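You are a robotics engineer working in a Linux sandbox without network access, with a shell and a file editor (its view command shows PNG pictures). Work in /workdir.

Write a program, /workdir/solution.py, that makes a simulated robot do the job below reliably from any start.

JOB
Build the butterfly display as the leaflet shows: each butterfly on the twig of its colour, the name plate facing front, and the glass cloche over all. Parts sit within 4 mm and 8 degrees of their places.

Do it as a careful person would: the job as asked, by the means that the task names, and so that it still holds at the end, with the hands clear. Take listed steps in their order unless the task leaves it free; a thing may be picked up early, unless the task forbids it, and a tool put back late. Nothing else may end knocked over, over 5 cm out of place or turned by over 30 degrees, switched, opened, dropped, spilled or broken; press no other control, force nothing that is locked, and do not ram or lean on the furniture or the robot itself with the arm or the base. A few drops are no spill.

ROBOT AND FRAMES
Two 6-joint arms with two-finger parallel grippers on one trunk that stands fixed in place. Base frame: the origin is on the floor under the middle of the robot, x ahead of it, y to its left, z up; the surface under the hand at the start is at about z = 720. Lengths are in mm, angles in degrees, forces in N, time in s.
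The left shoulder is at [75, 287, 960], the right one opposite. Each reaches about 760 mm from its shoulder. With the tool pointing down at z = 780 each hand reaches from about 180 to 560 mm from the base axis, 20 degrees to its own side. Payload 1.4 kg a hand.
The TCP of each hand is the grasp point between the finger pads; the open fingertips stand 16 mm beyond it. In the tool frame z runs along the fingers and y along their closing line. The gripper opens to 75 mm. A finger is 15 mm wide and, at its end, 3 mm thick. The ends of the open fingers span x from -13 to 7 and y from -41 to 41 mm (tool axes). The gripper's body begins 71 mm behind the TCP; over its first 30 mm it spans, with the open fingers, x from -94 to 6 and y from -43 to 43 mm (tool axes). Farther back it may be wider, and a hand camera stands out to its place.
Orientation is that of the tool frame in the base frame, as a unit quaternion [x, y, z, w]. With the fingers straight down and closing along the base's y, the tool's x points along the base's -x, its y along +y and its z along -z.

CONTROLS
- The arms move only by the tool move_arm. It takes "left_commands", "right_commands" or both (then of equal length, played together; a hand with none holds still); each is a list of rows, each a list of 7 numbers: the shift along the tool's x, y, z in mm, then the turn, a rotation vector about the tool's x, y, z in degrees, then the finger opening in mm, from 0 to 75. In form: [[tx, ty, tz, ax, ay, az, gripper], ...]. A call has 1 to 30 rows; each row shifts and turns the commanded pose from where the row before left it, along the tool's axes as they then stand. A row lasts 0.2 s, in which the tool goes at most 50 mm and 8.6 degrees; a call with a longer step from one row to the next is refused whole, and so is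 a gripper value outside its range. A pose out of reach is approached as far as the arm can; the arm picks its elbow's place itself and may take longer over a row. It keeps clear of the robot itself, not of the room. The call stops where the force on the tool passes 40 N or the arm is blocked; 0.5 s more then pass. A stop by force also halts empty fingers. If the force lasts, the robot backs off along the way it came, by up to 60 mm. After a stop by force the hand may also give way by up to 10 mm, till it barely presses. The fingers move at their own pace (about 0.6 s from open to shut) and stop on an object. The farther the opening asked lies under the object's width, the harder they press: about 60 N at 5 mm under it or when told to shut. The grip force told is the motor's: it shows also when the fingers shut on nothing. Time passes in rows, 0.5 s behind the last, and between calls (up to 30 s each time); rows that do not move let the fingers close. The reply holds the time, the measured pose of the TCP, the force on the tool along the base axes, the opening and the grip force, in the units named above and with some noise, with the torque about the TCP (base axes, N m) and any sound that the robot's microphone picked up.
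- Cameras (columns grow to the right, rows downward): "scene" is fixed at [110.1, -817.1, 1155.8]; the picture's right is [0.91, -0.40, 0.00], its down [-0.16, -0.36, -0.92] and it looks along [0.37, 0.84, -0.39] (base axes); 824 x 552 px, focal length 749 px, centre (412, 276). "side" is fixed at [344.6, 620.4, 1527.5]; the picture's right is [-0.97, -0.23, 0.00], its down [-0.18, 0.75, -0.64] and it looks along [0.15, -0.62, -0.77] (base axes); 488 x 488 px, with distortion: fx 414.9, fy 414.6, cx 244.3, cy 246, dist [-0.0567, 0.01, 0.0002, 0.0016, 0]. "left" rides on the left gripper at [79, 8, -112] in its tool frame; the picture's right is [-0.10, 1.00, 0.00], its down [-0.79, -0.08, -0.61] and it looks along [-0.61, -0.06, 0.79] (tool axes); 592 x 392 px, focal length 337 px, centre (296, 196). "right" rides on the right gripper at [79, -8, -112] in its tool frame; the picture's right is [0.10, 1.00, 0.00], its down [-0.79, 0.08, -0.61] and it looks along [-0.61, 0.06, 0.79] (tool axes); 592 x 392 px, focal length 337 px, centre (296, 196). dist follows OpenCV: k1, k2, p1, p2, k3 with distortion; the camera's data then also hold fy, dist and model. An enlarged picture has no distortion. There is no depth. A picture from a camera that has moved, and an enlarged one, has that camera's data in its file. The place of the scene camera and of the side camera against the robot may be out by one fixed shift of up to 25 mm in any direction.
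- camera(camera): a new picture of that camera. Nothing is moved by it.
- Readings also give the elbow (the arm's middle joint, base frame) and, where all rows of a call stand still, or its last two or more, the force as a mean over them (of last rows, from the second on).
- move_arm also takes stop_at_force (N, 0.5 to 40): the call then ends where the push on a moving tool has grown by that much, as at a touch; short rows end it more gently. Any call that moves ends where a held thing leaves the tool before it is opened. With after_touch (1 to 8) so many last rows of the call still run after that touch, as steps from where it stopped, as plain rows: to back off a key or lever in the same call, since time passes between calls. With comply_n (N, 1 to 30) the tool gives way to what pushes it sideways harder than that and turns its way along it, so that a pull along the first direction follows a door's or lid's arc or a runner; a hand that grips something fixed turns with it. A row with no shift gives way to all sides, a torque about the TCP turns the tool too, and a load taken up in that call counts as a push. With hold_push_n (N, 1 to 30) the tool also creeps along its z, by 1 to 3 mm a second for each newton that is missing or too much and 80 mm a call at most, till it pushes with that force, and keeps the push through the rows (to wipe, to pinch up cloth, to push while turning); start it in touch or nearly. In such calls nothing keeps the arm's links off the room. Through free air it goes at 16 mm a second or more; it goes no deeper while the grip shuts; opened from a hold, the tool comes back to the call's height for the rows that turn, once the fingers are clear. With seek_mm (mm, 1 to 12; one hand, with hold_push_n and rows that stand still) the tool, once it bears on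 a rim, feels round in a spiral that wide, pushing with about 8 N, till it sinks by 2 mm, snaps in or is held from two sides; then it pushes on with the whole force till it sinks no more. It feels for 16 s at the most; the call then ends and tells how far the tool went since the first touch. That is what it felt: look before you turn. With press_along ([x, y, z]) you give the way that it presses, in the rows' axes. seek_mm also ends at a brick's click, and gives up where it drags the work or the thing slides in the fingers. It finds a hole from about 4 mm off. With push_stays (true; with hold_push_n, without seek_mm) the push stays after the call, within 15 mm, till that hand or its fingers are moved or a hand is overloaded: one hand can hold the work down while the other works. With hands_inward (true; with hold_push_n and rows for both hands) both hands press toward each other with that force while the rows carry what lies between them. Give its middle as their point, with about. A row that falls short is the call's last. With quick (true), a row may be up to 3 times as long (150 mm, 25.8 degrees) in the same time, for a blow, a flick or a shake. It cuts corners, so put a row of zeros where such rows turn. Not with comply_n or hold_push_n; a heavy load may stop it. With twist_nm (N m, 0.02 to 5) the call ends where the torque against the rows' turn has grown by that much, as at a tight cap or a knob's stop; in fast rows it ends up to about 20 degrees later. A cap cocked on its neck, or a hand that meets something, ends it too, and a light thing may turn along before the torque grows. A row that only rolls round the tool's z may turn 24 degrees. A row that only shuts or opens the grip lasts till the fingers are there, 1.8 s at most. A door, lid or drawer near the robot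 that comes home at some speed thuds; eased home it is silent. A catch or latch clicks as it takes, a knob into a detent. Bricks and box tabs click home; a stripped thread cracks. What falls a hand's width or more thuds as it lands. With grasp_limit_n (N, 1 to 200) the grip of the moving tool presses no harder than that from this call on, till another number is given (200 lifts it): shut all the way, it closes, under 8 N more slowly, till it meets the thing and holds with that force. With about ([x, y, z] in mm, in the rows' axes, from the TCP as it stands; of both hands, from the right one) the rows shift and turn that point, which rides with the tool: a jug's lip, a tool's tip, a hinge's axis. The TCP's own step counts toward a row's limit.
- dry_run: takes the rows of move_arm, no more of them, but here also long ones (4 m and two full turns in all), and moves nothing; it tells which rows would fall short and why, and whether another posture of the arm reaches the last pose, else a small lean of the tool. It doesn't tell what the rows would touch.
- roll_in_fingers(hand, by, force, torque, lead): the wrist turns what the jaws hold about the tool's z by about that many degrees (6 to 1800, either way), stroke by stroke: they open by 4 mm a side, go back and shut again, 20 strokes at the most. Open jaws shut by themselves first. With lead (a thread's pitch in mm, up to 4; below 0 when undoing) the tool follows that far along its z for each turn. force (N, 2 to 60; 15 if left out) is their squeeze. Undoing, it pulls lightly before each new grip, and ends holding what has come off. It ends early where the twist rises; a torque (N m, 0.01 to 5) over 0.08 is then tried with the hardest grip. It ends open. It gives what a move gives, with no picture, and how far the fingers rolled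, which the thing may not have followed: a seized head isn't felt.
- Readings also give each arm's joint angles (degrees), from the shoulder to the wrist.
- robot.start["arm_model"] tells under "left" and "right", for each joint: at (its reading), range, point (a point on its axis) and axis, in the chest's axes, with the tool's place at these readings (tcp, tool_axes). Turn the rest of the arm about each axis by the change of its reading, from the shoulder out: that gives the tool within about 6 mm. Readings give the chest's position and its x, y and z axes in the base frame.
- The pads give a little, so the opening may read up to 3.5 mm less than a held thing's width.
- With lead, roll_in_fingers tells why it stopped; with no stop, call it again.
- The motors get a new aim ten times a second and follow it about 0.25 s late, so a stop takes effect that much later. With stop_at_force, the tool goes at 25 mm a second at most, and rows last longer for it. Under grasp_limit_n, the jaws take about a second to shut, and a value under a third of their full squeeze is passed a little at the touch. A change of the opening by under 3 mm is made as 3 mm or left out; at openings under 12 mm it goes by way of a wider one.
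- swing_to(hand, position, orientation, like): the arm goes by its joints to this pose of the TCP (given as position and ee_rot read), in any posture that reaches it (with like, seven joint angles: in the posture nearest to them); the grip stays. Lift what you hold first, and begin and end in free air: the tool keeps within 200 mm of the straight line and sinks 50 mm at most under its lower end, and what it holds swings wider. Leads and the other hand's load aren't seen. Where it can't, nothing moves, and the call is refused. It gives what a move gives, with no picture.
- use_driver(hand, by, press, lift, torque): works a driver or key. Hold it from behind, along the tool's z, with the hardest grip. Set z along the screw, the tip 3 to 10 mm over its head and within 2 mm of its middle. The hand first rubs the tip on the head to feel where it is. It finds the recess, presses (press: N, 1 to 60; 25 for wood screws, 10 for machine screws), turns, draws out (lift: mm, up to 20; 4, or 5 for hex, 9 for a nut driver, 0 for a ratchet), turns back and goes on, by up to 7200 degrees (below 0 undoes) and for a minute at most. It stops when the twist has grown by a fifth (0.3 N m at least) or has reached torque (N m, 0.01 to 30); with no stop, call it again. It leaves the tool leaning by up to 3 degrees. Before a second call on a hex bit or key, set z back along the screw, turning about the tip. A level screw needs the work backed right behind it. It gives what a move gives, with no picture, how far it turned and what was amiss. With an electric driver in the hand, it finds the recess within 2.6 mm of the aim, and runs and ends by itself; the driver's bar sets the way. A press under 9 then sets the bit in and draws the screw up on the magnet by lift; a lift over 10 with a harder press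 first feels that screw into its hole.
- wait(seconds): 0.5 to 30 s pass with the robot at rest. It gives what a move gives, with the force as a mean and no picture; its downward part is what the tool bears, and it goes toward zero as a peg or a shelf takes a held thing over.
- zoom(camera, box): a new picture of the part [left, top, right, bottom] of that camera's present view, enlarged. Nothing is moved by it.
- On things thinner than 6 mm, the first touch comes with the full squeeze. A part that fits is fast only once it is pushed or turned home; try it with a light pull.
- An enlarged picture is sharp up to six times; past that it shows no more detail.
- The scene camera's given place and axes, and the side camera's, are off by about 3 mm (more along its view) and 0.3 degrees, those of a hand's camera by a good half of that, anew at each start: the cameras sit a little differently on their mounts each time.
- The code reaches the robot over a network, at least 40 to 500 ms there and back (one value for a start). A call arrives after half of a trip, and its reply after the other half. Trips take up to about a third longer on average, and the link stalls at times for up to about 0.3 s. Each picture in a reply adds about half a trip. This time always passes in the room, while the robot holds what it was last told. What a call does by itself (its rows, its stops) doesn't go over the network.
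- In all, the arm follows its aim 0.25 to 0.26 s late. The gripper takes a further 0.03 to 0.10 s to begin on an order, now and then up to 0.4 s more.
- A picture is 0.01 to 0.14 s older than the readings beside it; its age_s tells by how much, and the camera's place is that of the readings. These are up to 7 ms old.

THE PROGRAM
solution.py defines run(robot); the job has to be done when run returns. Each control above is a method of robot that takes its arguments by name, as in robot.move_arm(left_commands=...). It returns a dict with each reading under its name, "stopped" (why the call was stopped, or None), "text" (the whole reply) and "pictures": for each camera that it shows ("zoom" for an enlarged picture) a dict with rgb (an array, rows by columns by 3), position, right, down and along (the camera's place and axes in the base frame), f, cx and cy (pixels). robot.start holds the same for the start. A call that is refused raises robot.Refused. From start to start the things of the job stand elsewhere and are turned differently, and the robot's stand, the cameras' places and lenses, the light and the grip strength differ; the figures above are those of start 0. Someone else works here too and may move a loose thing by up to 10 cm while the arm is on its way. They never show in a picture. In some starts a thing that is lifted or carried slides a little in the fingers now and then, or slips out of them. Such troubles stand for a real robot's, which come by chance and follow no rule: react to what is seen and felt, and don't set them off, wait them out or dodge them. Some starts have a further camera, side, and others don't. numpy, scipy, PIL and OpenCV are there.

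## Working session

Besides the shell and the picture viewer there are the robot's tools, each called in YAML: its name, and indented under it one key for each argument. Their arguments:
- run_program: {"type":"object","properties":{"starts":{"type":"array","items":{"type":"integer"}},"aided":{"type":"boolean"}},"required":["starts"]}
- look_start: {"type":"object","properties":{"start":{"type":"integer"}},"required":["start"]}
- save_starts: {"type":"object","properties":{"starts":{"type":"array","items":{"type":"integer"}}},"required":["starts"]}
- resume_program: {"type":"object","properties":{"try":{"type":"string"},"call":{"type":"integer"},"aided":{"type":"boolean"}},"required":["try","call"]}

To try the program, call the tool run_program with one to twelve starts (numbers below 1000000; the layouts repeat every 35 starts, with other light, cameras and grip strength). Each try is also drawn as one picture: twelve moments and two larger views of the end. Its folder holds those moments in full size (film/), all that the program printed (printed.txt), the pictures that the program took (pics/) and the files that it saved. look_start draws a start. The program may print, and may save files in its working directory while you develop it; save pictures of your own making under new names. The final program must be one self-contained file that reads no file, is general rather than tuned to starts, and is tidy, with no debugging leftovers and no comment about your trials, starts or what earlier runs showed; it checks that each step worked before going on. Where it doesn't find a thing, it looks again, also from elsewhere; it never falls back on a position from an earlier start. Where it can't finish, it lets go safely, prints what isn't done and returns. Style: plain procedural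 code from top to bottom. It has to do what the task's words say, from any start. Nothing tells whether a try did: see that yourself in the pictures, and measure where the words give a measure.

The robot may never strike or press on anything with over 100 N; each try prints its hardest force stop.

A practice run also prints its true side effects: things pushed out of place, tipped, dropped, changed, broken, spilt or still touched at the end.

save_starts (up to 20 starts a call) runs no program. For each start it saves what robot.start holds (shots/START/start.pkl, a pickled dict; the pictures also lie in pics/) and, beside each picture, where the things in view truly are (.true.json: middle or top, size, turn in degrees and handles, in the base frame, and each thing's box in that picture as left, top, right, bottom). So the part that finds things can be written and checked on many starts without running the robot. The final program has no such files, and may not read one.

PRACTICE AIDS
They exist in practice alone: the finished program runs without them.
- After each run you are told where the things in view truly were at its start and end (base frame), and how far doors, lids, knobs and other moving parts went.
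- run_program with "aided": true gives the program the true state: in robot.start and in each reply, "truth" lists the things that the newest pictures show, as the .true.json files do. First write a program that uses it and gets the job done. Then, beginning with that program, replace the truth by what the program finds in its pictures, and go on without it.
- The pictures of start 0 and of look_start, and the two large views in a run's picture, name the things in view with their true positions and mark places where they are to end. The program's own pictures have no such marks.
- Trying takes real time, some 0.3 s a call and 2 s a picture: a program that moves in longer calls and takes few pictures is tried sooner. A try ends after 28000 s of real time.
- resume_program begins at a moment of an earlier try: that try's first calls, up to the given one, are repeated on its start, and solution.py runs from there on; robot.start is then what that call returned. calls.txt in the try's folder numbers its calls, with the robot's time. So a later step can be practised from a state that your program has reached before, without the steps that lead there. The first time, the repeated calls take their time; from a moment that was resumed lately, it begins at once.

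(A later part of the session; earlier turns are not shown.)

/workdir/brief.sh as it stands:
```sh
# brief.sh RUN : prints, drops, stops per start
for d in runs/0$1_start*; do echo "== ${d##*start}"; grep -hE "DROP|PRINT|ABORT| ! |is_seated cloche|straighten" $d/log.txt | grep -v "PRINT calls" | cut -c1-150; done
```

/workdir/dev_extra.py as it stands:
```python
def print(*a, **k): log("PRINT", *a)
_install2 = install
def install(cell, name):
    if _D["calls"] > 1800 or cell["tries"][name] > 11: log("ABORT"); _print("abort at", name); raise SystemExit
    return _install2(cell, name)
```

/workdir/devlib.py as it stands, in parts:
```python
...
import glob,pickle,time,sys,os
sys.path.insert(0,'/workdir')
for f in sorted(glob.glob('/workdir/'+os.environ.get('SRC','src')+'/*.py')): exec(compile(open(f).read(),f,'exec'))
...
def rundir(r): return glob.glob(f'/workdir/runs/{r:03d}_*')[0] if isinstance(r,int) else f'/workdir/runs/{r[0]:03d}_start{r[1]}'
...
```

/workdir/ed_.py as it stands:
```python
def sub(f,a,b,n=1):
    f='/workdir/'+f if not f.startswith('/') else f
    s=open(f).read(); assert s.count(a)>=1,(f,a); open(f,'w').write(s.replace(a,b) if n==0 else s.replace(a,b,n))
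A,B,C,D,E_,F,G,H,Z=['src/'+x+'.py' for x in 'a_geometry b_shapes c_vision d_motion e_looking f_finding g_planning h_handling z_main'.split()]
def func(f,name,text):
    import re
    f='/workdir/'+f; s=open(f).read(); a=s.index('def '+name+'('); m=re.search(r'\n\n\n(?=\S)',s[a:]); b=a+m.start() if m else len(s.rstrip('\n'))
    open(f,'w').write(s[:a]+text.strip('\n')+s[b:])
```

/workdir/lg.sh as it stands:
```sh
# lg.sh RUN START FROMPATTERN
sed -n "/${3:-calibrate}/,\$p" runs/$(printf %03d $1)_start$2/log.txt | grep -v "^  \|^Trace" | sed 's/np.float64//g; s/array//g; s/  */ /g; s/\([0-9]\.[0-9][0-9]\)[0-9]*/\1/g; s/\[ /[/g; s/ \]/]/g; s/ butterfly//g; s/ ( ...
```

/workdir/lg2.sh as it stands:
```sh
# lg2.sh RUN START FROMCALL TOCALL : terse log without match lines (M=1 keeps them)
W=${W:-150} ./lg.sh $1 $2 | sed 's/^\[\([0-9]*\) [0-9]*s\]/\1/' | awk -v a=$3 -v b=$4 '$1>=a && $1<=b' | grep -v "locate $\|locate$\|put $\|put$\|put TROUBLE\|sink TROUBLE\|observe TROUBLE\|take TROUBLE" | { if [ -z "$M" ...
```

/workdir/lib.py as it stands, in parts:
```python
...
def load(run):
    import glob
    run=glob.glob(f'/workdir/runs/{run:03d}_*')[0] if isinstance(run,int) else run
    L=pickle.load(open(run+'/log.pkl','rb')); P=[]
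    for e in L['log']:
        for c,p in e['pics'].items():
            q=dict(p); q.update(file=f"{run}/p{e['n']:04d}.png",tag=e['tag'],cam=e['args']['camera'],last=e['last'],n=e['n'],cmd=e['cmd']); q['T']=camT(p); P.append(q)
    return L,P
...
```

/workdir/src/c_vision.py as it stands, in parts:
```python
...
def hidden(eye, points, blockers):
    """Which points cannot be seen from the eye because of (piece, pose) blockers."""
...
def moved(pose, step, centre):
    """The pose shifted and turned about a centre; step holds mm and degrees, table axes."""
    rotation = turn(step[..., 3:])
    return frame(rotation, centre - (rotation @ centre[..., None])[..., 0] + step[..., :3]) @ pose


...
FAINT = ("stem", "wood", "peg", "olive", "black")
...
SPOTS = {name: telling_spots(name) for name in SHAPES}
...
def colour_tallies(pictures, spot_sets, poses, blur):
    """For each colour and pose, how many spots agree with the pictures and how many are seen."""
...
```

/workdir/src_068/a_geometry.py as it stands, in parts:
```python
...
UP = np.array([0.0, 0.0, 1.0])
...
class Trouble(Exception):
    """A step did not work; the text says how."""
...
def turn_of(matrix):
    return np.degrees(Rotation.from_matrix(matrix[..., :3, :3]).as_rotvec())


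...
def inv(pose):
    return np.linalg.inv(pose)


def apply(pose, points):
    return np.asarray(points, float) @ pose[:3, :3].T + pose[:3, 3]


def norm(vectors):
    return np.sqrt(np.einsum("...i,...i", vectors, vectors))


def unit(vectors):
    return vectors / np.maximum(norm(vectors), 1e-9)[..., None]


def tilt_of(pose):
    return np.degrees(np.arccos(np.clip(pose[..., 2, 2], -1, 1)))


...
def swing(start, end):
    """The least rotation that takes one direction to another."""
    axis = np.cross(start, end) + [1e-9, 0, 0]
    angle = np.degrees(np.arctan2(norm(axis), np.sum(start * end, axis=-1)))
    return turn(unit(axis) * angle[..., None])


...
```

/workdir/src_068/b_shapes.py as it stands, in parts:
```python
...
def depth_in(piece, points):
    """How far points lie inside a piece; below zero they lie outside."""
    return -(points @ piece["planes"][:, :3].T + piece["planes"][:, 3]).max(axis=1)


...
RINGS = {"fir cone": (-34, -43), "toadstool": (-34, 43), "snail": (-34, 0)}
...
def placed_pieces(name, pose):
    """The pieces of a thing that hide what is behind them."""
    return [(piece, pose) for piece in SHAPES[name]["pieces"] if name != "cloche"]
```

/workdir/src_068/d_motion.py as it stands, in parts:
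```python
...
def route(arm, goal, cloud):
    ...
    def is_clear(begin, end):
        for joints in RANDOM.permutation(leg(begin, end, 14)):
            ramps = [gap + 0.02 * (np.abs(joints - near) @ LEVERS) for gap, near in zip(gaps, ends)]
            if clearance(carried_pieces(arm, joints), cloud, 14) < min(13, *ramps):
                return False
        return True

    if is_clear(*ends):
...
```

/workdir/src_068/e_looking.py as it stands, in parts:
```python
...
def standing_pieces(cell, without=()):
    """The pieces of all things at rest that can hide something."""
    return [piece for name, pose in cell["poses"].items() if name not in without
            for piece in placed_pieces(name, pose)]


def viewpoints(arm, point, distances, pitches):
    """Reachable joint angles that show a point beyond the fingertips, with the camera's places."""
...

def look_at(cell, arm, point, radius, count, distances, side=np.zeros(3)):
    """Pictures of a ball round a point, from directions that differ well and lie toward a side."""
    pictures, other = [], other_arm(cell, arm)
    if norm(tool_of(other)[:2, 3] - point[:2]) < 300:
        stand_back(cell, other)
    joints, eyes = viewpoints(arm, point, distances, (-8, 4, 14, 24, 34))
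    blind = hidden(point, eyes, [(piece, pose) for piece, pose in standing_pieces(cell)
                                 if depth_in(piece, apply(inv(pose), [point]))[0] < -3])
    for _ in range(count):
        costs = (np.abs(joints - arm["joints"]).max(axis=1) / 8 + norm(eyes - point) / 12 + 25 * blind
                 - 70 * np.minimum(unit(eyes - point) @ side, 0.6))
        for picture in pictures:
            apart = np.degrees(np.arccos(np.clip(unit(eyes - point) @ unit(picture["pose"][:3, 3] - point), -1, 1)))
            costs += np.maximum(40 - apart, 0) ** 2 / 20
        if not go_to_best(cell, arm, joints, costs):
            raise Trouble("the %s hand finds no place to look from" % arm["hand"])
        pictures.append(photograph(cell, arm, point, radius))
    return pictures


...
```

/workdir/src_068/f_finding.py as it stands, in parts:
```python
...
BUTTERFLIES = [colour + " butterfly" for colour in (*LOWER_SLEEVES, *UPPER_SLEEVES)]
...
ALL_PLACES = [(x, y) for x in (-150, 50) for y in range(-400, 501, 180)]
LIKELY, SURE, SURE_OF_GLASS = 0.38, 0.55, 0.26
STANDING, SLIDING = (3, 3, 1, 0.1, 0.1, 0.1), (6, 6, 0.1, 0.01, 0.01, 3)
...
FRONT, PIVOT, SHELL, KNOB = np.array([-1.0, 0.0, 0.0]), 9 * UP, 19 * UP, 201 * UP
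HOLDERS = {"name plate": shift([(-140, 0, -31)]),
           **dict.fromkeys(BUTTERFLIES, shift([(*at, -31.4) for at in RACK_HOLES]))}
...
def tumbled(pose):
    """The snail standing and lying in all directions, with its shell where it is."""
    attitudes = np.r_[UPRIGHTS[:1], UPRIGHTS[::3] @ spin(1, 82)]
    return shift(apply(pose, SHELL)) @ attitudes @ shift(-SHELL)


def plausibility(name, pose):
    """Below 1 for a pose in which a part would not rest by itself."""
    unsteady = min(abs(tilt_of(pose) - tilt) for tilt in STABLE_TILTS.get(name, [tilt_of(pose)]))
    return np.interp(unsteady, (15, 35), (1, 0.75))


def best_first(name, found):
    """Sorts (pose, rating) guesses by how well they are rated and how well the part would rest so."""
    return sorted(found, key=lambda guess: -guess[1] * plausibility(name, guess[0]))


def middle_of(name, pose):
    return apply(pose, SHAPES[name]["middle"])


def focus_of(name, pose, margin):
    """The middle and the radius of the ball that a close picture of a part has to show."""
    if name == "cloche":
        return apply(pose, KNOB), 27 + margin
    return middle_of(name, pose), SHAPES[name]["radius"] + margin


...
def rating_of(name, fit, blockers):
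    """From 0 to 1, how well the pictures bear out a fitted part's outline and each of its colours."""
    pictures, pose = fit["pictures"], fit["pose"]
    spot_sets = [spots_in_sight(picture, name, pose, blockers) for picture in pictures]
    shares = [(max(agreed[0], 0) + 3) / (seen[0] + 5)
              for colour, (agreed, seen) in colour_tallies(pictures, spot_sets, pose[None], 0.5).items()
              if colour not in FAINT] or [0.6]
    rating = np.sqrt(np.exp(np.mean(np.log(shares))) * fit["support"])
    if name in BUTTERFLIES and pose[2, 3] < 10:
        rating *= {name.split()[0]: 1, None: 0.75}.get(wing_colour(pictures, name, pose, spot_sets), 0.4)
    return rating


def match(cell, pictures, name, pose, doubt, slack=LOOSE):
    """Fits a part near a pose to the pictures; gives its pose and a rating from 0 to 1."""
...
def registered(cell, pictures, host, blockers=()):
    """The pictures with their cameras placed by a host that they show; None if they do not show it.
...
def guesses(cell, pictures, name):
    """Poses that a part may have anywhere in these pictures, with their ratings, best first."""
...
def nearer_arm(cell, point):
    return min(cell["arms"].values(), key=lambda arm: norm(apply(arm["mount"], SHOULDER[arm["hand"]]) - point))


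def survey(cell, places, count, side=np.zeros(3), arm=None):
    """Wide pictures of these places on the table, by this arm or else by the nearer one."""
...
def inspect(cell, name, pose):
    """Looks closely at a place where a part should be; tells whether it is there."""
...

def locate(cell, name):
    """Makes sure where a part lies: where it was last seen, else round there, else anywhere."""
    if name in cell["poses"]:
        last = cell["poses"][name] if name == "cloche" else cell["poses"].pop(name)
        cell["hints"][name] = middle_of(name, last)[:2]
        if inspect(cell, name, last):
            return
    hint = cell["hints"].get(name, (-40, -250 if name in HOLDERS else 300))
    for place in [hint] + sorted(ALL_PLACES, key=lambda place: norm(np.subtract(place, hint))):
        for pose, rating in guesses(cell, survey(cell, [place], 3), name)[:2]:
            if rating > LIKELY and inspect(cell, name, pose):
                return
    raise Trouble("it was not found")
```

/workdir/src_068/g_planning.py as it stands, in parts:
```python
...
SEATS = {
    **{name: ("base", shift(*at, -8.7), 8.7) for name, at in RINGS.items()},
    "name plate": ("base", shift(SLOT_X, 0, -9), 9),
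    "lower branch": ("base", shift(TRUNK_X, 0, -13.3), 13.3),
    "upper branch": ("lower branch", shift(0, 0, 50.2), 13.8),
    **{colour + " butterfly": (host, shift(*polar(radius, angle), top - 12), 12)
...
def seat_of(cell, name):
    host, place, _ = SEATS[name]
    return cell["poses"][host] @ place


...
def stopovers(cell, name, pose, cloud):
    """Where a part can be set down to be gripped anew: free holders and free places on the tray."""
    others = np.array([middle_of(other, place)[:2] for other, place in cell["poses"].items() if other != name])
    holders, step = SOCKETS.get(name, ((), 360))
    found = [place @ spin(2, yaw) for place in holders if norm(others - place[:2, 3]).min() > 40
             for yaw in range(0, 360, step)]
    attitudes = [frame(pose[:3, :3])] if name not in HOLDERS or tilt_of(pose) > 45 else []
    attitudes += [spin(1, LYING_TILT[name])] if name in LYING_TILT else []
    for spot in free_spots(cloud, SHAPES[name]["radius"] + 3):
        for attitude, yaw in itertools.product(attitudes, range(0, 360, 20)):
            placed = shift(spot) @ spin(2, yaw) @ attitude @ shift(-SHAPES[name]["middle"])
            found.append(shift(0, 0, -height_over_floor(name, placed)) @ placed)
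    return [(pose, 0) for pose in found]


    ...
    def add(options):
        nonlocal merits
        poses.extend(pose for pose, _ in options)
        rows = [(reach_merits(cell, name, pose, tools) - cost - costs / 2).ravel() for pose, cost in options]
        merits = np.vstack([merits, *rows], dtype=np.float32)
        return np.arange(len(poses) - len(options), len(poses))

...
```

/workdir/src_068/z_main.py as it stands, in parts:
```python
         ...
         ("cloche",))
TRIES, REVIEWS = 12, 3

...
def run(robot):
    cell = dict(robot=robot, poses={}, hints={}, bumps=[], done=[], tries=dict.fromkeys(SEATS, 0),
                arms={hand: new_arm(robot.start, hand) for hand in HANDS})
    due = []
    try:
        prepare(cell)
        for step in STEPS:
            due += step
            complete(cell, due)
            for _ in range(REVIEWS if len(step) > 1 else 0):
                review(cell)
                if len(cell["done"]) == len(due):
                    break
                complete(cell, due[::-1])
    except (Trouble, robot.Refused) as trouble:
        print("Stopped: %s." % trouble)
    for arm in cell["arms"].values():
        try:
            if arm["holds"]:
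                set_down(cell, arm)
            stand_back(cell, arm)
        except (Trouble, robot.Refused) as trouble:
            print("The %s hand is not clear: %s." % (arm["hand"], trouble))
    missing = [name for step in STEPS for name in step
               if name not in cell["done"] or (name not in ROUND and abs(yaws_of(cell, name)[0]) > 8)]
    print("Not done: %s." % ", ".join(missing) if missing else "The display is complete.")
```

```bash
cd /workdir && export OMP_NUM_THREADS=1 && cat > /tmp/e.py <<'EOF'
import sys; sys.path.insert(0,'/workdir')
from ed_ import *
sub(E_,'''def look_at(cell, arm, point, radius, count, distances, side=np.zeros(3)):
    """Pictures of a ball round a point, from directions that differ well and lie toward a side."""
''','''def look_at(cell, arm, point, radius, count, distances, side=np.zeros(3), marks=()):
    """Pictures of a ball round a point, from directions that differ well, lie toward a side and show these marks."""
''')
sub(E_,'''                                 if depth_in(piece, apply(inv(pose), [point]))[0] < -3])
''','''                                 if depth_in(piece, apply(inv(pose), [point]))[0] < -3])
    blind = blind + sum(hidden(mark, eyes, standing_pieces(cell)) for mark in marks) / 3
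''')
sub(F,'''    """From 0 to 1, how well the pictures bear out a fitted part's outline and each of its colours."""
''','''    """From 0 to 1, how well the pictures bear out a fitted part's outline and each of its colours.

    A butterfly counts for less if its collar is out of sight, as the tray and the leaflet look like pale wings.
    """
''')
sub(F,'''    shares = [(max(agreed[0], 0) + 3) / (seen[0] + 5)
              for colour, (agreed, seen) in colour_tallies(pictures, spot_sets, pose[None], 0.5).items()
              if colour not in FAINT] or [0.6]
    rating = np.sqrt(np.exp(np.mean(np.log(shares))) * fit["support"])
''','''    tallies = colour_tallies(pictures, spot_sets, pose[None], 0.5)
    shares = [(max(agreed[0], 0) + 3) / (seen[0] + 5) for colour, (agreed, seen) in tallies.items()
              if colour not in FAINT] or [0.6]
    rating = np.sqrt(np.exp(np.mean(np.log(shares))) * fit["support"])
    if name in BUTTERFLIES:
        rating *= np.interp(tallies["brown"][1, 0] if "brown" in tallies else 0, (0, 15), (0.6, 1))
''')
func(F,'inspect','''def inspect(cell, name, pose, may_stray=True):
    """Looks closely at a place where a part should be; tells whether it was found.

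    If it rather seems to lie elsewhere in the pictures, that place gets a close look of its own.
    """
    (point, radius), host = focus_of(name, pose, 25), SEATS[name][0]
    near = host in cell["poses"] and norm(seat_of(cell, name)[:3, 3] - pose[:3, 3]) < 15
    arm, side = nearer_arm(cell, point), pose[:3, :3] @ FRONT * (name in HOLDERS and not near)
    if name == "cloche" and not near:
        pictures = look_at(cell, arm, pose[:3, 3], 105, 3, (300, 350, 400, 450))
    else:
        marks = apply(pose, SPOTS[name][0][::28, :3]) if near and name != "cloche" else ()
        pictures = look_at(cell, arm, point, radius, 2 + (name in RINGS), (200, 250, 320, 380),
                           -side if side[2] < -0.4 else side, marks)
    if near:
        pictures = registered(cell, pictures, host, placed_pieces(name, pose)) or pictures
    pose, rating = match(cell, pictures, name, pose, STANDING if name == "cloche" else (2, 5))
    if near and rating > SURE - 0.1:
        cell["poses"][name] = pose
        return True
    if rating * plausibility(name, pose) < 0.72:
        middle = middle_of(name, pose)
        for pose, rating in best_first(name, [(pose, rating)] + guesses(cell, pictures, name)):
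            if name == "cloche" or norm(middle_of(name, pose) - middle) < 25:
                break
            if may_stray and rating > SURE and inspect(cell, name, pose, False):
                return True
            may_stray = False
    if name == "snail" and not near:
        pose, rating = best_first(name, [match(cell, pictures, name, each, (2, 6))
                                         for each in (pose, *tumbled(pose))])[0]
    if name in RINGS and tilt_of(pose) < 22 and not near:
        pose = moved(pose, np.r_[0, 0, 0, turn_of(swing(pose[:3, 2], UP))], middle_of(name, pose))
    sure = rating > (SURE_OF_GLASS if name == "cloche" and not near else SURE + 0.08 * (name == "name plate"))
    if sure:
        cell["poses"][name] = pose
    return sure
''')
func(F,'locate','''def locate(cell, name):
    """Makes sure where a part lies: where it was last seen, else in its seat if it has been there, else anywhere."""
    if name in cell["poses"]:
        last = cell["poses"][name] if name == "cloche" else cell["poses"].pop(name)
        cell["hints"][name] = middle_of(name, last)[:2]
        if inspect(cell, name, last):
            return
    if name in cell["put_in"] and inspect(cell, name, seat_of(cell, name), False):
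        return
    hint = cell["hints"].get(name, (-40, -250 if name in HOLDERS else 300))
    for place in [hint] + sorted(ALL_PLACES, key=lambda place: norm(np.subtract(place, hint))):
        for pose, rating in guesses(cell, survey(cell, [place], 3), name)[:2]:
            if rating > LIKELY and inspect(cell, name, pose):
                return
    raise Trouble("it was not found")
''')
sub(Z,'''    cell = dict(robot=robot, poses={}, hints={}, bumps=[], done=[], tries=dict.fromkeys(SEATS, 0),''','''    cell = dict(robot=robot, poses={}, hints={}, bumps=[], put_in=set(), done=[], tries=dict.fromkeys(SEATS, 0),''')
sub(H,'''        return False
    lookers =''','''        return False
    cell["put_in"].add(name)
    lookers =''')
sub(G,'''    """Where a part can be set down to be gripped anew: free holders and free places on the tray."""
''','''    """Where a part can be set down to be gripped anew, each with its cost: free holders and free places on the tray.

    A butterfly should keep facing front, as its two sides cannot be told apart afterwards.
    """
''')
sub(G,'''    return [(pose, 0) for pose in found]
''','''    return [(pose, 20 * (name in BUTTERFLIES and pose[0, 0] < 0.3)) for pose in found]
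''')
EOF
python3 /tmp/e.py; diff <(tail -30 src_068/f_finding.py) <(tail -30 src/f_finding.py) | tail -20; tail -3 src/f_finding.py | cat -A | cut -c1-60; cat > vis.py <<'EOF'
from devlib import *
for run in ((47,286),(67,907),(67,979),(63,30)):
    c=pickle.load(open(sorted(glob.glob(rundir(run)+'/cp*.pkl'))[-1],'rb'))
    for name in ('white butterfly','green butterfly','blue butterfly','name plate','snail'):
        pose=c['poses'].pop(name); point=middle_of(name,pose); o=[]
        for arm in c['arms'].values():
            j,eyes=viewpoints(arm,point,(200,250,320,380),(-8,4,14,24,34)); marks=apply(pose,SPOTS[name][0][::28,:3])
            h=np.array([hidden(m,eyes,standing_pieces(c)) for m in marks]); b=h.sum(0); i=b.argmin()
            o.append('%s%s n%d/%d best %s hist %s dir %s'%(arm['hand'][0],'*'*(arm is nearer_arm(c,point)),len(eyes),len(marks),''.join(map(str,h[:,i]*1)),np.bincount(b)[:5],unit(eyes[i]-point).round(1)))
        c['poses'][name]=pose; print(run,name[:6],' | '.join(o))
EOF
python3 vis.py
```

```text
1,6c1,4
<     pose, rating = match(cell, pictures, name, pose, STANDING if name == "cloche" else (2, 5))
<     if near and rating > SURE - 0.1:
<         cell["poses"][name] = pose
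<         return True
<     if rating * plausibility(name, pose) < 0.72:
<         pose, rating = best_first(name, [(pose, rating)] + guesses(cell, pictures, name))[0]
---
>                 break
>             if may_stray and rating > SURE and inspect(cell, name, pose, False):
>                 return True
>             may_stray = False
19c17
<     """Makes sure where a part lies: where it was last seen, else round there, else anywhere."""
---
>     """Makes sure where a part lies: where it was last seen, else in its seat if it has been there, else anywhere."""
24a23,24
>     if name in cell["put_in"] and inspect(cell, name, seat_of(cell, name), False):
>         return
            if rating > LIKELY and inspect(cell, name, pose)
                return$
    raise Trouble("it was not found")$
(47, 286) white  l* n73/9 best 010000000 hist [ 0 10  7 16  2] dir [-0.2  0.7  0.7] | r n22/9 best 010000000 hist [0 2 1 3 0] dir [-0.4 -0.7  0.6]
(47, 286) green  l* n57/9 best 000000000 hist [13  2  1  3  6] dir [-0.3  0.6  0.7] | r n37/9 best 000000000 hist [7 4 2 9 2] dir [-0.4 -0.7  0.6]
(47, 286) blue b l* n133/9 best 100000000 hist [  0 110   5   6   6] dir [0.1 0.2 1. ] | r n29/9 best 100000000 hist [0 2 3 4 5] dir [-0.8 -0.   0.6]
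(47, 286) name p l* n228/5 best 00100 hist [  0 225   3] dir [0.1 0.2 1. ] | r n106/5 best 00100 hist [  0 106] dir [-0.1  0.2  1. ]
(47, 286) snail l* n176/13 best 0000000001000 hist [  0 138  20  10   3] dir [0.1 0.2 1. ] | r n84/13 best 0000000001000 hist [ 0 57 13 14] dir [-0.5 -0.3  0.8]
(67, 907) white  l* n58/9 best 000000000 hist [ 6  5 11  5  1] dir [-0.3  0.6  0.7] | r n36/9 best 000000000 hist [4 6 0 0 3] dir [-0.4 -0.5  0.7]
(67, 907) green  l n40/9 best 000000000 hist [5 1 5 0 4] dir [-0.3  0.6  0.7] | r* n48/9 best 000000000 hist [10  0  3 10 15] dir [-0.3 -0.6  0.7]
(67, 907) blue b l* n91/9 best 000000000 hist [72  8  7  0  2] dir [-0.1 -0.2  1. ] | r n46/9 best 000000000 hist [ 2 11  2 10  8] dir [-0.8  0.1  0.6]
(67, 907) name p l* n159/5 best 00100 hist [  0 158   1] dir [-0.1 -0.2  1. ] | r n141/5 best 00100 hist [  0 141] dir [-0.1  0.2  1. ]
(67, 907) snail l* n131/13 best 0000000001000 hist [ 0 87 21 17  6] dir [-0.1 -0.2  1. ] | r n112/13 best 0000000001000 hist [ 0 73 17 14  8] dir [-0.1  0.2  1. ]
(67, 979) white  l n26/9 best 000000000 hist [5 5 5 5 2] dir [-0.   0.8  0.6] | r* n131/9 best 000000000 hist [33 10  5 14  4] dir [-0.   0.2  1. ]
(67, 979) green  l n12/9 best 000000000 hist [1 1 4 0 0] dir [-0.4  0.7  0.6] | r* n147/9 best 000000000 hist [44  3 12 16 18] dir [0.  0.2 1. ]
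(67, 979) blue b l n53/9 best 000000000 hist [53] dir [-0.2  0.7  0.7] | r* n167/9 best 000000000 hist [75 23 18 14 10] dir [-0.   0.2  1. ]
(67, 979) name p l n66/5 best 00100 hist [ 0 66] dir [0.1 0.7 0.7] | r* n282/5 best 00100 hist [  0 282] dir [-0.   0.2  1. ]
(67, 979) snail l n53/13 best 0000000001000 hist [ 0 41 10  2] dir [-0.   0.7  0.7] | r* n266/13 best 0000000001000 hist [  0 213  20  21   1] dir [-0.   0.2  1. ]
(63, 30) white  l n70/9 best 010000000 hist [ 0 27  8  1  7] dir [-0.   0.7  0.7] | r* n171/9 best 010000000 hist [ 0 57 16 23 13] dir [-0.1  0.2  1. ]
(63, 30) green  l n51/9 best 000000000 hist [16  4  3  0  5] dir [-0.4  0.5  0.7] | r* n200/9 best 000000000 hist [86 12 10 12 19] dir [-0.   0.2  1. ]
(63, 30) blue b l n128/9 best 000000000 hist [119   7   0   0   2] dir [-0.1 -0.2  1. ] | r* n194/9 best 000000000 hist [96 14  8 26  5] dir [-0.1  0.2  1. ]
(63, 30) name p l n152/5 best 00100 hist [  0 149   3] dir [-0.2 -0.1  1. ] | r* n285/5 best 00100 hist [  0 283   2] dir [-0.1  0.2  1. ]
(63, 30) snail l n140/13 best 0000000001000 hist [ 0 98 15 22  2] dir [-0.2 -0.1  1. ] | r* n282/13 best 0000000001000 hist [  0 224  20  25   2] dir [-0.1  0.2  1. ]
```

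```bash
cd /workdir && export OMP_NUM_THREADS=1 && python3 build.py && awk 'length>120' src/*.py | wc -l && python3 -c "
import ast;ast.parse(open('solution.py').read())" && timeout 100 python3 fp.py 0 | cut -c1-120
```

```text
2573 lines
0
0.48 0.36 (63, 34) red [57.0, 112.0] [33.0, -58.0, 48.0] 104 {'white': [0.0, 0.0], 'black': [-1.0, 2.0], 'brown': [30.0,
0.47 0.37 (63, 30) red [43.0, 182.0] [-33.0, -23.0, 39.0] 112 {'brown': [32.0, 58.0], 'white': [0.0, 0.0], 'black': [2.0
0.46 0.49 (67, 979) red [11.0, 49.0] [-5.0, 12.0, 88.0] 15 {'brown': [4.0, 20.0], 'white': [0.0, 4.0], 'black': [-3.0, 6
0.38 0.33 (67, 907) red [88.0, 49.0] [-17.0, 46.0, 74.0] 31 {'brown': [2.0, 15.0], 'white': [41.0, 56.0], 'black': [2.0,
0.35 0.41 (63, 32) red [83.0, 0.0] [234.0, -82.0, -1.0] 90 {'white': [83.0, 93.0], 'black': [-4.0, 9.0], 'brown': [0.0, 
0.35 0.35 (66, 588) red [78.0, 0.0] [217.0, -62.0, -23.0] 141 {'white': [83.0, 91.0], 'black': [-2.0, 8.0], 'brown': [0.
0.34 0.44 (67, 1015) red [86.0, 0.0] [228.0, 9.0, -13.0] 157 {'brown': [0.0, 0.0], 'white': [79.0, 80.0], 'black': [1.0,
7 17.840279579162598
```

run_program:
  starts: [2001,2005,2006,2007]

```text
start 2001: the program ran to its end; ended at 1612 s after 1038 calls; force stops 0; side effects: none; picture: runs/069_start2001/film.png
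truly, at the start (base frame, mm): round cloche base middle [522.0, 50.0, 747.0], turned -90.0 degrees; lower branch middle [480.0, 218.0, 754.0], turned 174.0 degrees; blue butterfly middle [502.0, -210.0, 763.0], turned -90.0 degrees; orange butterfly middle [577.0, -240.0, 763.0], turned -90.0 degrees; white butterfly middle [427.0, -255.0, 763.0], turned -90.0 degrees; green butterfly middle [577.0, -90.0, 763.0], turned -90.0 degrees; upper branch middle [594.0, 230.0, 768.0], turned -90.0 degrees; yellow butterfly middle [427.0, -330.0, 763.0], turned -90.0 degrees; red butterfly middle [577.0, -165.0, 763.0], turned -90.0 degrees; pink butterfly middle [427.0, -180.0, 763.0], turned -90.0 degrees; teal butterfly middle [502.0, -285.0, 763.0], turned -90.0 degrees; purple butterfly middle [502.0, -135.0, 763.0], turned -90.0 degrees; snail shell middle [371.0, 370.0, 744.0], turned -114.0 degrees; toadstool middle [464.0, 381.0, 750.0], turned -7.0 degrees; fir cone middle [453.0, 532.0, 742.0], turned -151.0 degrees; butterfly name plate middle [382.0, 50.0, 748.0], turned -90.0 degrees
truly, at the end (base frame, mm): round cloche base middle [522.0, 50.0, 747.0], turned -90.0 degrees; lower branch middle [542.0, 51.0, 784.0], turned -89.0 degrees; blue butterfly middle [525.0, 103.0, 816.0], turned -90.0 degrees; orange butterfly middle [528.0, -1.0, 816.0], turned -89.0 degrees; white butterfly middle [566.0, 76.0, 816.0], turned -89.0 degrees; green butterfly middle [566.0, 27.0, 816.0], turned -91.0 degrees; upper branch middle [523.0, 51.0, 837.0], turned -89.0 degrees; yellow butterfly middle [500.0, 81.0, 870.0], turned -86.0 degrees; red butterfly middle [500.0, 21.0, 870.0], turned -90.0 degrees; pink butterfly middle [547.0, 83.0, 870.0], turned -88.0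 degrees; teal butterfly middle [548.0, 18.0, 870.0], turned -89.0 degrees; purple butterfly middle [525.0, 52.0, 889.0], turned -93.0 degrees; snail shell middle [488.0, 50.0, 773.0], turned -126.0 degrees; toadstool middle [488.0, 93.0, 778.0], turned -11.0 degrees; fir cone middle [489.0, 7.0, 779.0], turned -159.0 degrees; butterfly name plate middle [463.0, 49.0, 771.0], turned -90.0 degrees

start 2005: the program ran to its end; ended at 1641 s after 1000 calls; force stops 0; side effects: none; picture: runs/069_start2005/film.png
truly, at the start (base frame, mm): round cloche base middle [522.0, 0.0, 747.0], turned -90.0 degrees; lower branch middle [490.0, 177.0, 754.0], turned 149.0 degrees; blue butterfly middle [502.0, -260.0, 763.0], turned -90.0 degrees; orange butterfly middle [577.0, -290.0, 763.0], turned -90.0 degrees; white butterfly middle [427.0, -305.0, 763.0], turned -90.0 degrees; green butterfly middle [577.0, -140.0, 763.0], turned -90.0 degrees; upper branch middle [594.0, 180.0, 768.0], turned -90.0 degrees; yellow butterfly middle [427.0, -380.0, 763.0], turned -90.0 degrees; red butterfly middle [577.0, -215.0, 763.0], turned -90.0 degrees; pink butterfly middle [427.0, -230.0, 763.0], turned -90.0 degrees; teal butterfly middle [502.0, -335.0, 763.0], turned -90.0 degrees; purple butterfly middle [502.0, -185.0, 763.0], turned -90.0 degrees; snail shell middle [484.0, 465.0, 735.0], turned 51.0 degrees; toadstool middle [371.0, 297.0, 750.0], turned 171.0 degrees; fir cone middle [408.0, 473.0, 742.0], turned 39.0 degrees; butterfly name plate middle [382.0, 0.0, 748.0], turned -90.0 degrees
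truly, at the end (base frame, mm): round cloche base middle [522.0, 0.0, 747.0], turned -90.0 degrees; lower branch middle [543.0, 0.0, 784.0], turned -90.0 degrees; blue butterfly middle [526.0, 51.0, 816.0], turned -91.0 degrees; orange butterfly middle [528.0, -51.0, 816.0], turned -88.0 degrees; white butterfly middle [567.0, 27.0, 816.0], turned -92.0 degrees; green butterfly middle [567.0, -24.0, 816.0], turned -91.0 degrees; upper branch middle [524.0, -1.0, 837.0], turned -89.0 degrees; yellow butterfly middle [500.0, 27.0, 870.0], turned -86.0 degrees; red butterfly middle [502.0, -29.0, 870.0], turned -88.0 degrees; pink butterfly middle [547.0, 32.0, 870.0], turned -89.0 degrees; teal butterfly middle [549.0, -35.0, 870.0], turned -90.0 degrees; purple butterfly middle [527.0, 0.0, 889.0], turned -88.0 degrees; snail shell middle [488.0, 0.0, 773.0], turned 38.0 degrees; toadstool middle [488.0, 43.0, 778.0], turned 171.0 degrees; fir cone middle [488.0, -43.0, 779.0], turned 24.0 degrees; butterfly name plate middle [463.0, 0.0, 771.0], turned -90.0 degrees

start 2006: the program ran to its end; ended at 1652 s after 1130 calls; force stops 0; side effects: none; picture: runs/069_start2006/film.png
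truly, at the start (base frame, mm): round cloche base middle [477.0, -49.0, 747.0], turned -91.0 degrees; lower branch middle [318.0, 119.0, 746.0], turned 145.0 degrees; blue butterfly middle [452.0, -308.0, 763.0], turned -91.0 degrees; orange butterfly middle [527.0, -340.0, 763.0], turned -91.0 degrees; white butterfly middle [377.0, -352.0, 763.0], turned -91.0 degrees; green butterfly middle [530.0, -190.0, 763.0], turned -91.0 degrees; upper branch middle [600.0, 137.0, 764.0], turned -125.0 degrees; yellow butterfly middle [375.0, -427.0, 763.0], turned -91.0 degrees; red butterfly middle [528.0, -265.0, 763.0], turned -91.0 degrees; pink butterfly middle [378.0, -277.0, 763.0], turned -91.0 degrees; teal butterfly middle [451.0, -383.0, 763.0], turned -91.0 degrees; purple butterfly middle [454.0, -233.0, 763.0], turned -91.0 degrees; snail shell middle [388.0, 392.0, 744.0], turned 78.0 degrees; toadstool middle [281.0, 268.0, 740.0], turned 41.0 degrees; fir cone middle [489.0, 173.0, 751.0], turned -105.0 degrees; butterfly name plate middle [337.0, -46.0, 748.0], turned -91.0 degrees
truly, at the end (base frame, mm): round cloche base middle [477.0, -49.0, 747.0], turned -91.0 degrees; lower branch middle [498.0, -49.0, 784.0], turned -90.0 degrees; blue butterfly middle [483.0, 4.0, 816.0], turned -91.0 degrees; orange butterfly middle [480.0, -100.0, 816.0], turned -92.0 degrees; white butterfly middle [523.0, -26.0, 816.0], turned -86.0 degrees; green butterfly middle [522.0, -77.0, 816.0], turned -91.0 degrees; upper branch middle [479.0, -50.0, 837.0], turned -92.0 degrees; yellow butterfly middle [457.0, -18.0, 870.0], turned -89.0 degrees; red butterfly middle [454.0, -80.0, 870.0], turned -94.0 degrees; pink butterfly middle [505.0, -15.0, 870.0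], turned -94.0 degrees; teal butterfly middle [502.0, -83.0, 870.0], turned -90.0 degrees; purple butterfly middle [480.0, -49.0, 889.0], turned -94.0 degrees; snail shell middle [443.0, -48.0, 773.0], turned 115.0 degrees; toadstool middle [444.0, -5.0, 778.0], turned 145.0 degrees; fir cone middle [443.0, -91.0, 779.0], turned -156.0 degrees; butterfly name plate middle [418.0, -47.0, 771.0], turned -91.0 degrees

start 2007: the program ran to its end; ended at 1644 s after 990 calls; force stops 0; side effects: none; picture: runs/069_start2007/film.png
truly, at the start (base frame, mm): round cloche base middle [518.0, -60.0, 747.0], turned -90.0 degrees; lower branch middle [376.0, 158.0, 754.0], turned 20.0 degrees; blue butterfly middle [498.0, -320.0, 763.0], turned -90.0 degrees; orange butterfly middle [573.0, -350.0, 763.0], turned -90.0 degrees; white butterfly middle [423.0, -365.0, 763.0], turned -90.0 degrees; green butterfly middle [573.0, -200.0, 763.0], turned -90.0 degrees; upper branch middle [537.0, 133.0, 764.0], turned 36.0 degrees; yellow butterfly middle [423.0, -440.0, 763.0], turned -90.0 degrees; red butterfly middle [573.0, -275.0, 763.0], turned -90.0 degrees; pink butterfly middle [423.0, -290.0, 763.0], turned -90.0 degrees; teal butterfly middle [498.0, -395.0, 763.0], turned -90.0 degrees; purple butterfly middle [498.0, -245.0, 763.0], turned -90.0 degrees; snail shell middle [374.0, 225.0, 744.0], turned 38.0 degrees; toadstool middle [379.0, 355.0, 750.0], turned 12.0 degrees; fir cone middle [474.0, 427.0, 742.0], turned -4.0 degrees; butterfly name plate middle [378.0, -60.0, 748.0], turned -90.0 degrees
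truly, at the end (base frame, mm): round cloche base middle [518.0, -60.0, 747.0], turned -90.0 degrees; lower branch middle [538.0, -61.0, 784.0], turned -90.0 degrees; blue butterfly middle [522.0, -7.0, 816.0], turned -90.0 degrees; orange butterfly middle [522.0, -111.0, 816.0], turned -90.0 degrees; white butterfly middle [562.0, -34.0, 816.0], turned -90.0 degrees; green butterfly middle [562.0, -86.0, 816.0], turned -91.0 degrees; upper branch middle [518.0, -60.0, 837.0], turned -91.0 degrees; yellow butterfly middle [496.0, -28.0, 870.0], turned -93.0 degrees; red butterfly middle [494.0, -88.0, 870.0], turned -89.0 degrees; pink butterfly middle [543.0, -25.0, 870.0], turned -89.0 degrees; teal butterfly middle [540.0, -96.0, 870.0], turned -91.0 degrees; purple butterfly middle [520.0, -62.0, 889.0], turned -92.0 degrees; snail shell middle [483.0, -60.0, 773.0], turned 81.0 degrees; toadstool middle [483.0, -17.0, 778.0], turned 5.0 degrees; fir cone middle [483.0, -103.0, 779.0], turned -5.0 degrees; butterfly name plate middle [459.0, -60.0, 771.0], turned -90.0 degrees
```

```bash
cd /workdir; ./brief.sh 69; for s in 2001 2005 2006 2007; do echo $s; grep -E "match .*\[[0-9]+, [0-9]+, [0-9]+, [0-9]+\] (white|name)" runs/069_start$s/log.txt | sed 's/ \[[^]]*\] d\[.*\]//' | cut -c1-100; grep -E "guesses" runs/069_start$s/log.txt | tail -n +16 | cut -c1-140; grep -E "guesses white" runs/069_start$s/log.txt | head -1 | cut -c1-140; done
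```

```text
== 2001
[468 742s] PRINT green butterfly: it does not go in; trying again
[534 834s] PRINT orange butterfly: it does not go in; trying again
[730 1142s] PRINT purple butterfly: a pose is out of the right arm's reach; trying again
[835 1306s] PRINT teal butterfly: it does not go in; trying again
[921 1443s] is_seated cloche False [ 57.8 351.8 -26.9   0.2   0.2  -0. ] (0.0s)
[926 1450s] is_seated cloche False [ 57.1 352.6 -26.8   0.2   0.2  -0. ] (0.0s)
[1036 1605s] is_seated cloche True [  1.3  -1.    0.   -0.    0.  -70. ] (0.0s)
[1038 1612s] PRINT The display is complete.
== 2005
[516 854s] straighten  (21.1s)
[551 912s] PRINT orange butterfly: it does not go in; trying again
[571 944s] PRINT orange butterfly: it does not go in; trying again
[909 1494s] is_seated cloche False [ 56.3 352.2 -28.7  -0.    0.3  -0. ] (0.0s)
[913 1504s] is_seated cloche False [ 54.9 349.3 -27.4  -0.    0.3  -0. ] (0.0s)
[998 1633s] is_seated cloche True [ 1.1 -2.6  0.   0.   0.   0. ] (0.0s)
[1000 1641s] PRINT The display is complete.
== 2006
[205 327s] PRINT toadstool: the left hand met something
[713 1048s] PRINT yellow butterfly: it does not go in; trying again
[760 1104s] straighten  (19.6s)
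[830 1194s] straighten  (27.8s)
[951 1371s] straighten  (39.3s)
[987 1434s] straighten  (19.9s)
[1033 1512s] straighten  (20.0s)
[1041 1522s] is_seated cloche False [ 57.6 351.4 -25.3   0.2   0.1  -0. ] (0.0s)
[1046 1532s] is_seated cloche False [ 55.4 349.5 -24.6   0.2   0.1  -0. ] (0.0s)
[1128 1645s] is_seated cloche True [ 0.5 -1.2 -0.4  0.   0.   0. ] (0.0s)
[1130 1652s] PRINT The display is complete.
== 2007
[205 358s] PRINT snail: it does not go in; trying again
[875 1456s] is_seated cloche False [ 57.4 350.5 -26.5   0.1   0.2   0. ] (0.0s)
[879 1466s] is_seated cloche False [ 55.8 348.6 -25.4   0.1   0.3   0. ] (0.0s)
[988 1637s] is_seated cloche True [ 3.  -0.4  0.1  0.   0.  -0. ] (0.0s)
[990 1644s] PRINT The display is complete.
2001
[281 450s] match #77 [273, 275, 279, 281] name plate r0.48 s0.84 (0.2s)
[574 892s] match #175 [567, 569, 572, 574] name plate r0.54 s0.81 (0.2s)
[574 892s] match #179 [567, 569, 572, 574] white butterfly r0.77 s0.90 (0.4s)
[914 1421s] match #295 [907, 909, 912, 914] name plate r0.44 s0.85 (0.2s)
[914 1421s] match #299 [907, 909, 912, 914] white butterfly r0.67 s0.85 (0.5s)
[75 122s] guesses white butterfly [0.89 0.51 0.49 0.48 0.46] (array([ -94., -306.,   -3.]), 'tilt 0')
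2005
[299 497s] match #79 [292, 294, 297, 299] name plate r0.60 s0.91 (0.2s)
[610 1005s] match #179 [603, 605, 608, 610] name plate r0.52 s0.88 (0.2s)
[610 1005s] match #183 [603, 605, 608, 610] white butterfly r0.70 s0.61 (0.4s)
[902 1470s] match #282 [895, 897, 900, 902] name plate r0.54 s0.87 (0.2s)
[902 1470s] match #286 [895, 897, 900, 902] white butterfly r0.76 s0.82 (0.3s)
[658 1092s] guesses pink butterfly [0.69 0.19 0.17 0.06 0.04] (array([ -94., -230.,   -3.]), 'tilt 0')
[75 123s] guesses white butterfly [0.88 0.51 0.47 0.33 0.18] (array([ -94., -306.,   -3.]), 'tilt 0')
2006
[355 556s] match #87 [348, 350, 353, 355] name plate r0.69 s0.90 (0.2s)
[583 862s] match #165 [576, 578, 581, 583] name plate r0.64 s0.88 (0.2s)
[583 862s] match #169 [576, 578, 581, 583] white butterfly r0.76 s0.78 (0.4s)
[924 1324s] match #289 [917, 919, 922, 924] name plate r0.68 s0.79 (0.2s)
[924 1324s] match #293 [917, 919, 922, 924] white butterfly r0.70 s0.82 (0.3s)
[963 1388s] match #323 [956, 958, 961, 963] name plate r0.67 s0.79 (0.2s)
[963 1388s] match #327 [956, 958, 961, 963] white butterfly r0.72 s0.85 (0.3s)
[1008 1468s] match #360 [1001, 1003, 1006, 1008] name plate r0.60 s0.73 (0.2s)
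[1008 1468s] match #364 [1001, 1003, 1006, 1008] white butterfly r0.74 s0.85 (0.3s)
[75 113s] guesses white butterfly [0.83 0.43 0.19 0.16 0.15] (array([ -95., -306.,   -3.]), 'tilt 1')
2007
[368 606s] match #97 [361, 363, 366, 368] name plate r0.52 s0.86 (0.5s)
[590 970s] match #171 [583, 585, 588, 590] name plate r0.60 s0.86 (0.2s)
[590 970s] match #175 [583, 585, 588, 590] white butterfly r0.72 s0.84 (0.4s)
[868 1432s] match #274 [861, 863, 866, 868] name plate r0.55 s0.68 (0.2s)
[868 1432s] match #278 [861, 863, 866, 868] white butterfly r0.65 s0.81 (0.5s)
[77 133s] guesses white butterfly [0.86 0.52 0.51 0.47 0.46] (array([ -95., -305.,   -3.]), 'tilt 0')
```

```bash
cd /workdir && W=150 ./lg2.sh 69 2007 965 990 | tail -14; grep -E "=====|is_seated.*False|review|straighten|plan " runs/069_start2006/log.txt | sed 's/^\[\([0-9]*\) [0-9]*s\]/\1/' | cut -c1-100 | awk '$1>735'; W=150 ./lg2.sh 69 2006 924 1036 | grep -E "branch|True" | awk '$1!=924 && $1!=963 && $1!=1008' | cut -c1-80
```

```text
969 #314 base s0.62 tilt 0.0 yaw 0.0
969 fit_held #315 s0.58 d[0.4 0.3 -0.1 0.1 -0.6 -0.]
969 off [-0.2 0.2 23.5 -0.2 -0.8 -0.1]
977 #316 base s0.63 tilt 0.0 yaw 0.0
977 fit_held #317 s0.73 d[-0.1 -0.3 0.1 0.2 0.2 0.]
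977 off [1.9 -0.7 1.9 0.1 0.1 -0.2]
982 #318 base s0.63 tilt 0.0 yaw 0.0
982 fit_held #319 s0.74 d[0.2 0.2 0.2 0.1 0.3 -0.]
982 off [1.4 2.3 0.9 0.2 0.2 0.2]
982 sink [1.2 2.1 0.7]
988 registered #320 [988] base NONE
988 is_seated cloche True [3. -0.4 0.1 0. 0. -0.]
990 PRINT The display is complete.
990 PRINT calls 990 robot time 1644 real 2268 cpu 253 rss 516
740 is_seated yellow butterfly False [ 0.8 -0.6  0.1 -2.4 -3.1  4.9] (0.0s)
740 ===== yellow butterfly
745 is_seated yellow butterfly False [ 0.6 -0.3  0.2 -1.6 -3.   5.2] (0.0s)
745 plan yellow butterfly merit 0 right [ 0 -1 20] y90 p15  (0.4s)
749 is_seated yellow butterfly False [ 1.4  1.8 -2.7 -1.2 -2.7  5.3] (0.0s)
760 straighten  (19.6s)
762 ===== purple butterfly
766 is_seated purple butterfly False [ -16.7 -186.6 -126.4   -0.3   -0.5    0.6] (0.0s)
766 plan purple butterfly merit 0 right [ 0  0 20] y-79 p-10  (0.7s)
771 is_seated purple butterfly False [ -17.9 -187.9 -127.3   -0.4   -0.2    1.4] (0.0s)
803 is_seated purple butterfly False [ 0.8 -0.6  0.7 -0.2  0.2 -4.2] (0.0s)
803 ===== purple butterfly
808 is_seated purple butterfly False [ 1.1 -0.2 -0.1 -0.4  0.1 -4.4] (0.0s)
808 plan purple butterfly merit 0 right [ 0 -1 20] y-79 p-15  (0.6s)
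812 is_seated purple butterfly False [ 3.   0.5 -0.9 -0.6  0.4 -4.6] (0.0s)
830 straighten  (27.8s)
832 ===== teal butterfly
836 is_seated teal butterfly False [ -37.  -301.7 -111.3    0.7    0.7    1.1] (0.0s)
836 plan teal butterfly merit 0 right [ 0  0 18] y-79 p-10  (0.4s)
841 is_seated teal butterfly False [ -38.1 -302.6 -112.4    0.9    0.8    1.5] (0.0s)
870 ===== red butterfly
874 is_seated red butterfly False [  73.7 -187.  -107.8   -0.1    1.5   -1. ] (0.0s)
874 plan red butterfly merit 0 right [ 0 -1 20] y-90 p-25  (1.4s)
879 is_seated red butterfly False [  74.7 -187.2 -109.9    0.3    1.8   -0.7] (0.0s)
924 is_seated teal butterfly False [-0.5  0.4 -0.3  4.1 -0.4 -5.1] (0.0s)
924 review  (26.8s)
924 ===== teal butterfly
928 is_seated teal butterfly False [-0.3  0.3 -0.6  3.7 -1.  -5.1] (0.0s)
928 plan teal butterfly merit 0 right [ 0 -1 20] y-79 p-15  (0.8s)
934 is_seated teal butterfly False [ 1.6 -1.  -3.5  3.9 -1.1 -5.2] (0.0s)
951 straighten  (39.3s)
963 is_seated pink butterfly False [-0.2 -0.9 -0.1  1.9 -2.  -5.4] (0.0s)
963 is_seated yellow butterfly False [-0.  -0.3  0.2  2.4  2.5 -8.2] (0.0s)
963 review  (22.6s)
963 ===== yellow butterfly
967 is_seated yellow butterfly False [ 0.1  0.4 -0.3  3.1  2.9 -7.9] (0.0s)
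967 plan yellow butterfly merit 0 left [ 0  1 20] y79 p-30  (2.5s)
973 is_seated yellow butterfly False [ 2.8 -0.3 -0.1  3.4  2.  -8.2] (0.0s)
987 straighten  (19.9s)
989 is_seated yellow butterfly False [-0.  -1.6  0.4 -1.7  3.4 48.3] (0.0s)
989 ===== yellow butterfly
994 ===== pink butterfly
1008 is_seated teal butterfly False [-0.6  0.1 -0.1  1.8  4.  -5.6] (0.0s)
1008 review  (23.9s)
1008 ===== teal butterfly
1012 is_seated teal butterfly False [-0.4  0.2 -0.4  1.6  3.8 -5.1] (0.0s)
1012 plan teal butterfly merit 0 right [ 0 -1 20] y-79 p-20  (0.5s)
1018 is_seated teal butterfly False [ 2.8 -0.6 -3.3  1.8  3.5 -5.3] (0.0s)
1033 straighten  (20.0s)
1035 ===== cloche
1041 is_seated cloche False [ 57.6 351.4 -25.3   0.2   0.1  -0. ] (0.0s)
1041 plan cloche merit 0 left [  5  -6 199] y-50 p70  (0.6s)
1046 is_seated cloche False [ 55.4 349.5 -24.6   0.2   0.1  -0. ] (0.0s)
928 #308 upper branch s0.84 tilt 0.8 yaw 1.5
946 #312 upper branch s0.74 tilt 1.0 yaw -2.2
948 #313 upper branch s0.78 tilt 0.8 yaw -0.7
953 #314 upper branch s0.77 tilt 0.6 yaw -0.3
953 is_seated teal True [0.1 -1.1 -0.4 -1.2 -4.2 1.1]
967 #342 upper branch s0.79 tilt 0.5 yaw -0.5
984 #346 upper branch s0.74 tilt 0.7 yaw 0.9
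989 #347 upper branch s0.72 tilt 0.7 yaw 0.9
994 #349 upper branch s0.73 tilt 0.2 yaw 1.0
994 is_seated yellow True [0.7 -0.5 -0.1 -0.1 -0.6 1.8]
998 #351 upper branch s0.77 tilt 0.2 yaw 0.9
998 is_seated pink True [-0.2 -0.5 -0. -2.7 2.6 -3.]
1012 #379 upper branch s0.83 tilt 0.7 yaw 0.8
1030 #383 upper branch s0.76 tilt 1.1 yaw -0.9
1035 #384 upper branch s0.60 tilt 0.6 yaw -1.4
1035 is_seated teal True [1. 0.6 0.4 -3.4 -2.1 1.8]
```

```bash
cd /workdir && sed -i 's/^TRIES, REVIEWS = 12, 3/TRIES, REVIEWS = 12, 4/' src/z_main.py && python3 build.py final && awk 'length>120' solution.py | wc -l && grep -cE "open\(|pickle|imwrite|imread|truth" solution.py; python3 -c "import solution" && cp solution.py solution_final_0045.py && md5sum solution.py; sed -n '/^def inspect/,/^# ----/p' solution.py
```

```text
2468 lines
0
0
d5f6fb6ba5eed0e04c7c687beadc7686  solution.py
def inspect(cell, name, pose, may_stray=True):
    """Looks closely at a place where a part should be; tells whether it was found.

    If it rather seems to lie elsewhere in the pictures, that place gets a close look of its own.
    """
    (point, radius), host = focus_of(name, pose, 25), SEATS[name][0]
    near = host in cell["poses"] and norm(seat_of(cell, name)[:3, 3] - pose[:3, 3]) < 15
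    arm, side = nearer_arm(cell, point), pose[:3, :3] @ FRONT * (name in HOLDERS and not near)
    if name == "cloche" and not near:
        pictures = look_at(cell, arm, pose[:3, 3], 105, 3, (300, 350, 400, 450))
    else:
        marks = apply(pose, SPOTS[name][0][::28, :3]) if near and name != "cloche" else ()
        pictures = look_at(cell, arm, point, radius, 2 + (name in RINGS), (200, 250, 320, 380),
                           -side if side[2] < -0.4 else side, marks)
    if near:
        pictures = registered(cell, pictures, host, placed_pieces(name, pose)) or pictures
    pose, rating = match(cell, pictures, name, pose, STANDING if name == "cloche" else (2, 5))
    if near and rating > SURE - 0.1:
        cell["poses"][name] = pose
        return True
    if rating * plausibility(name, pose) < 0.72:
        middle = middle_of(name, pose)
        for pose, rating in best_first(name, [(pose, rating)] + guesses(cell, pictures, name)):
            if name == "cloche" or norm(middle_of(name, pose) - middle) < 25:
                break
            if may_stray and rating > SURE and inspect(cell, name, pose, False):
                return True
            may_stray = False
    if name == "snail" and not near:
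        pose, rating = best_first(name, [match(cell, pictures, name, each, (2, 6))
                                         for each in (pose, *tumbled(pose))])[0]
    if name in RINGS and tilt_of(pose) < 22 and not near:
        pose = moved(pose, np.r_[0, 0, 0, turn_of(swing(pose[:3, 2], UP))], middle_of(name, pose))
    sure = rating > (SURE_OF_GLASS if name == "cloche" and not near else SURE + 0.08 * (name == "name plate"))
    if sure:
        cell["poses"][name] = pose
    return sure


def locate(cell, name):
    """Makes sure where a part lies: where it was last seen, else in its seat if it has been there, else anywhere."""
    if name in cell["poses"]:
        last = cell["poses"][name] if name == "cloche" else cell["poses"].pop(name)
        cell["hints"][name] = middle_of(name, last)[:2]
        if inspect(cell, name, last):
            return
    if name in cell["put_in"] and inspect(cell, name, seat_of(cell, name), False):
        return
    hint = cell["hints"].get(name, (-40, -250 if name in HOLDERS else 300))
    for place in [hint] + sorted(ALL_PLACES, key=lambda place: norm(np.subtract(place, hint))):
        for pose, rating in guesses(cell, survey(cell, [place], 3), name)[:2]:
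            if rating > LIKELY and inspect(cell, name, pose):
                return
    raise Trouble("it was not found")


# ---------------------------------------------------------------- planning
```

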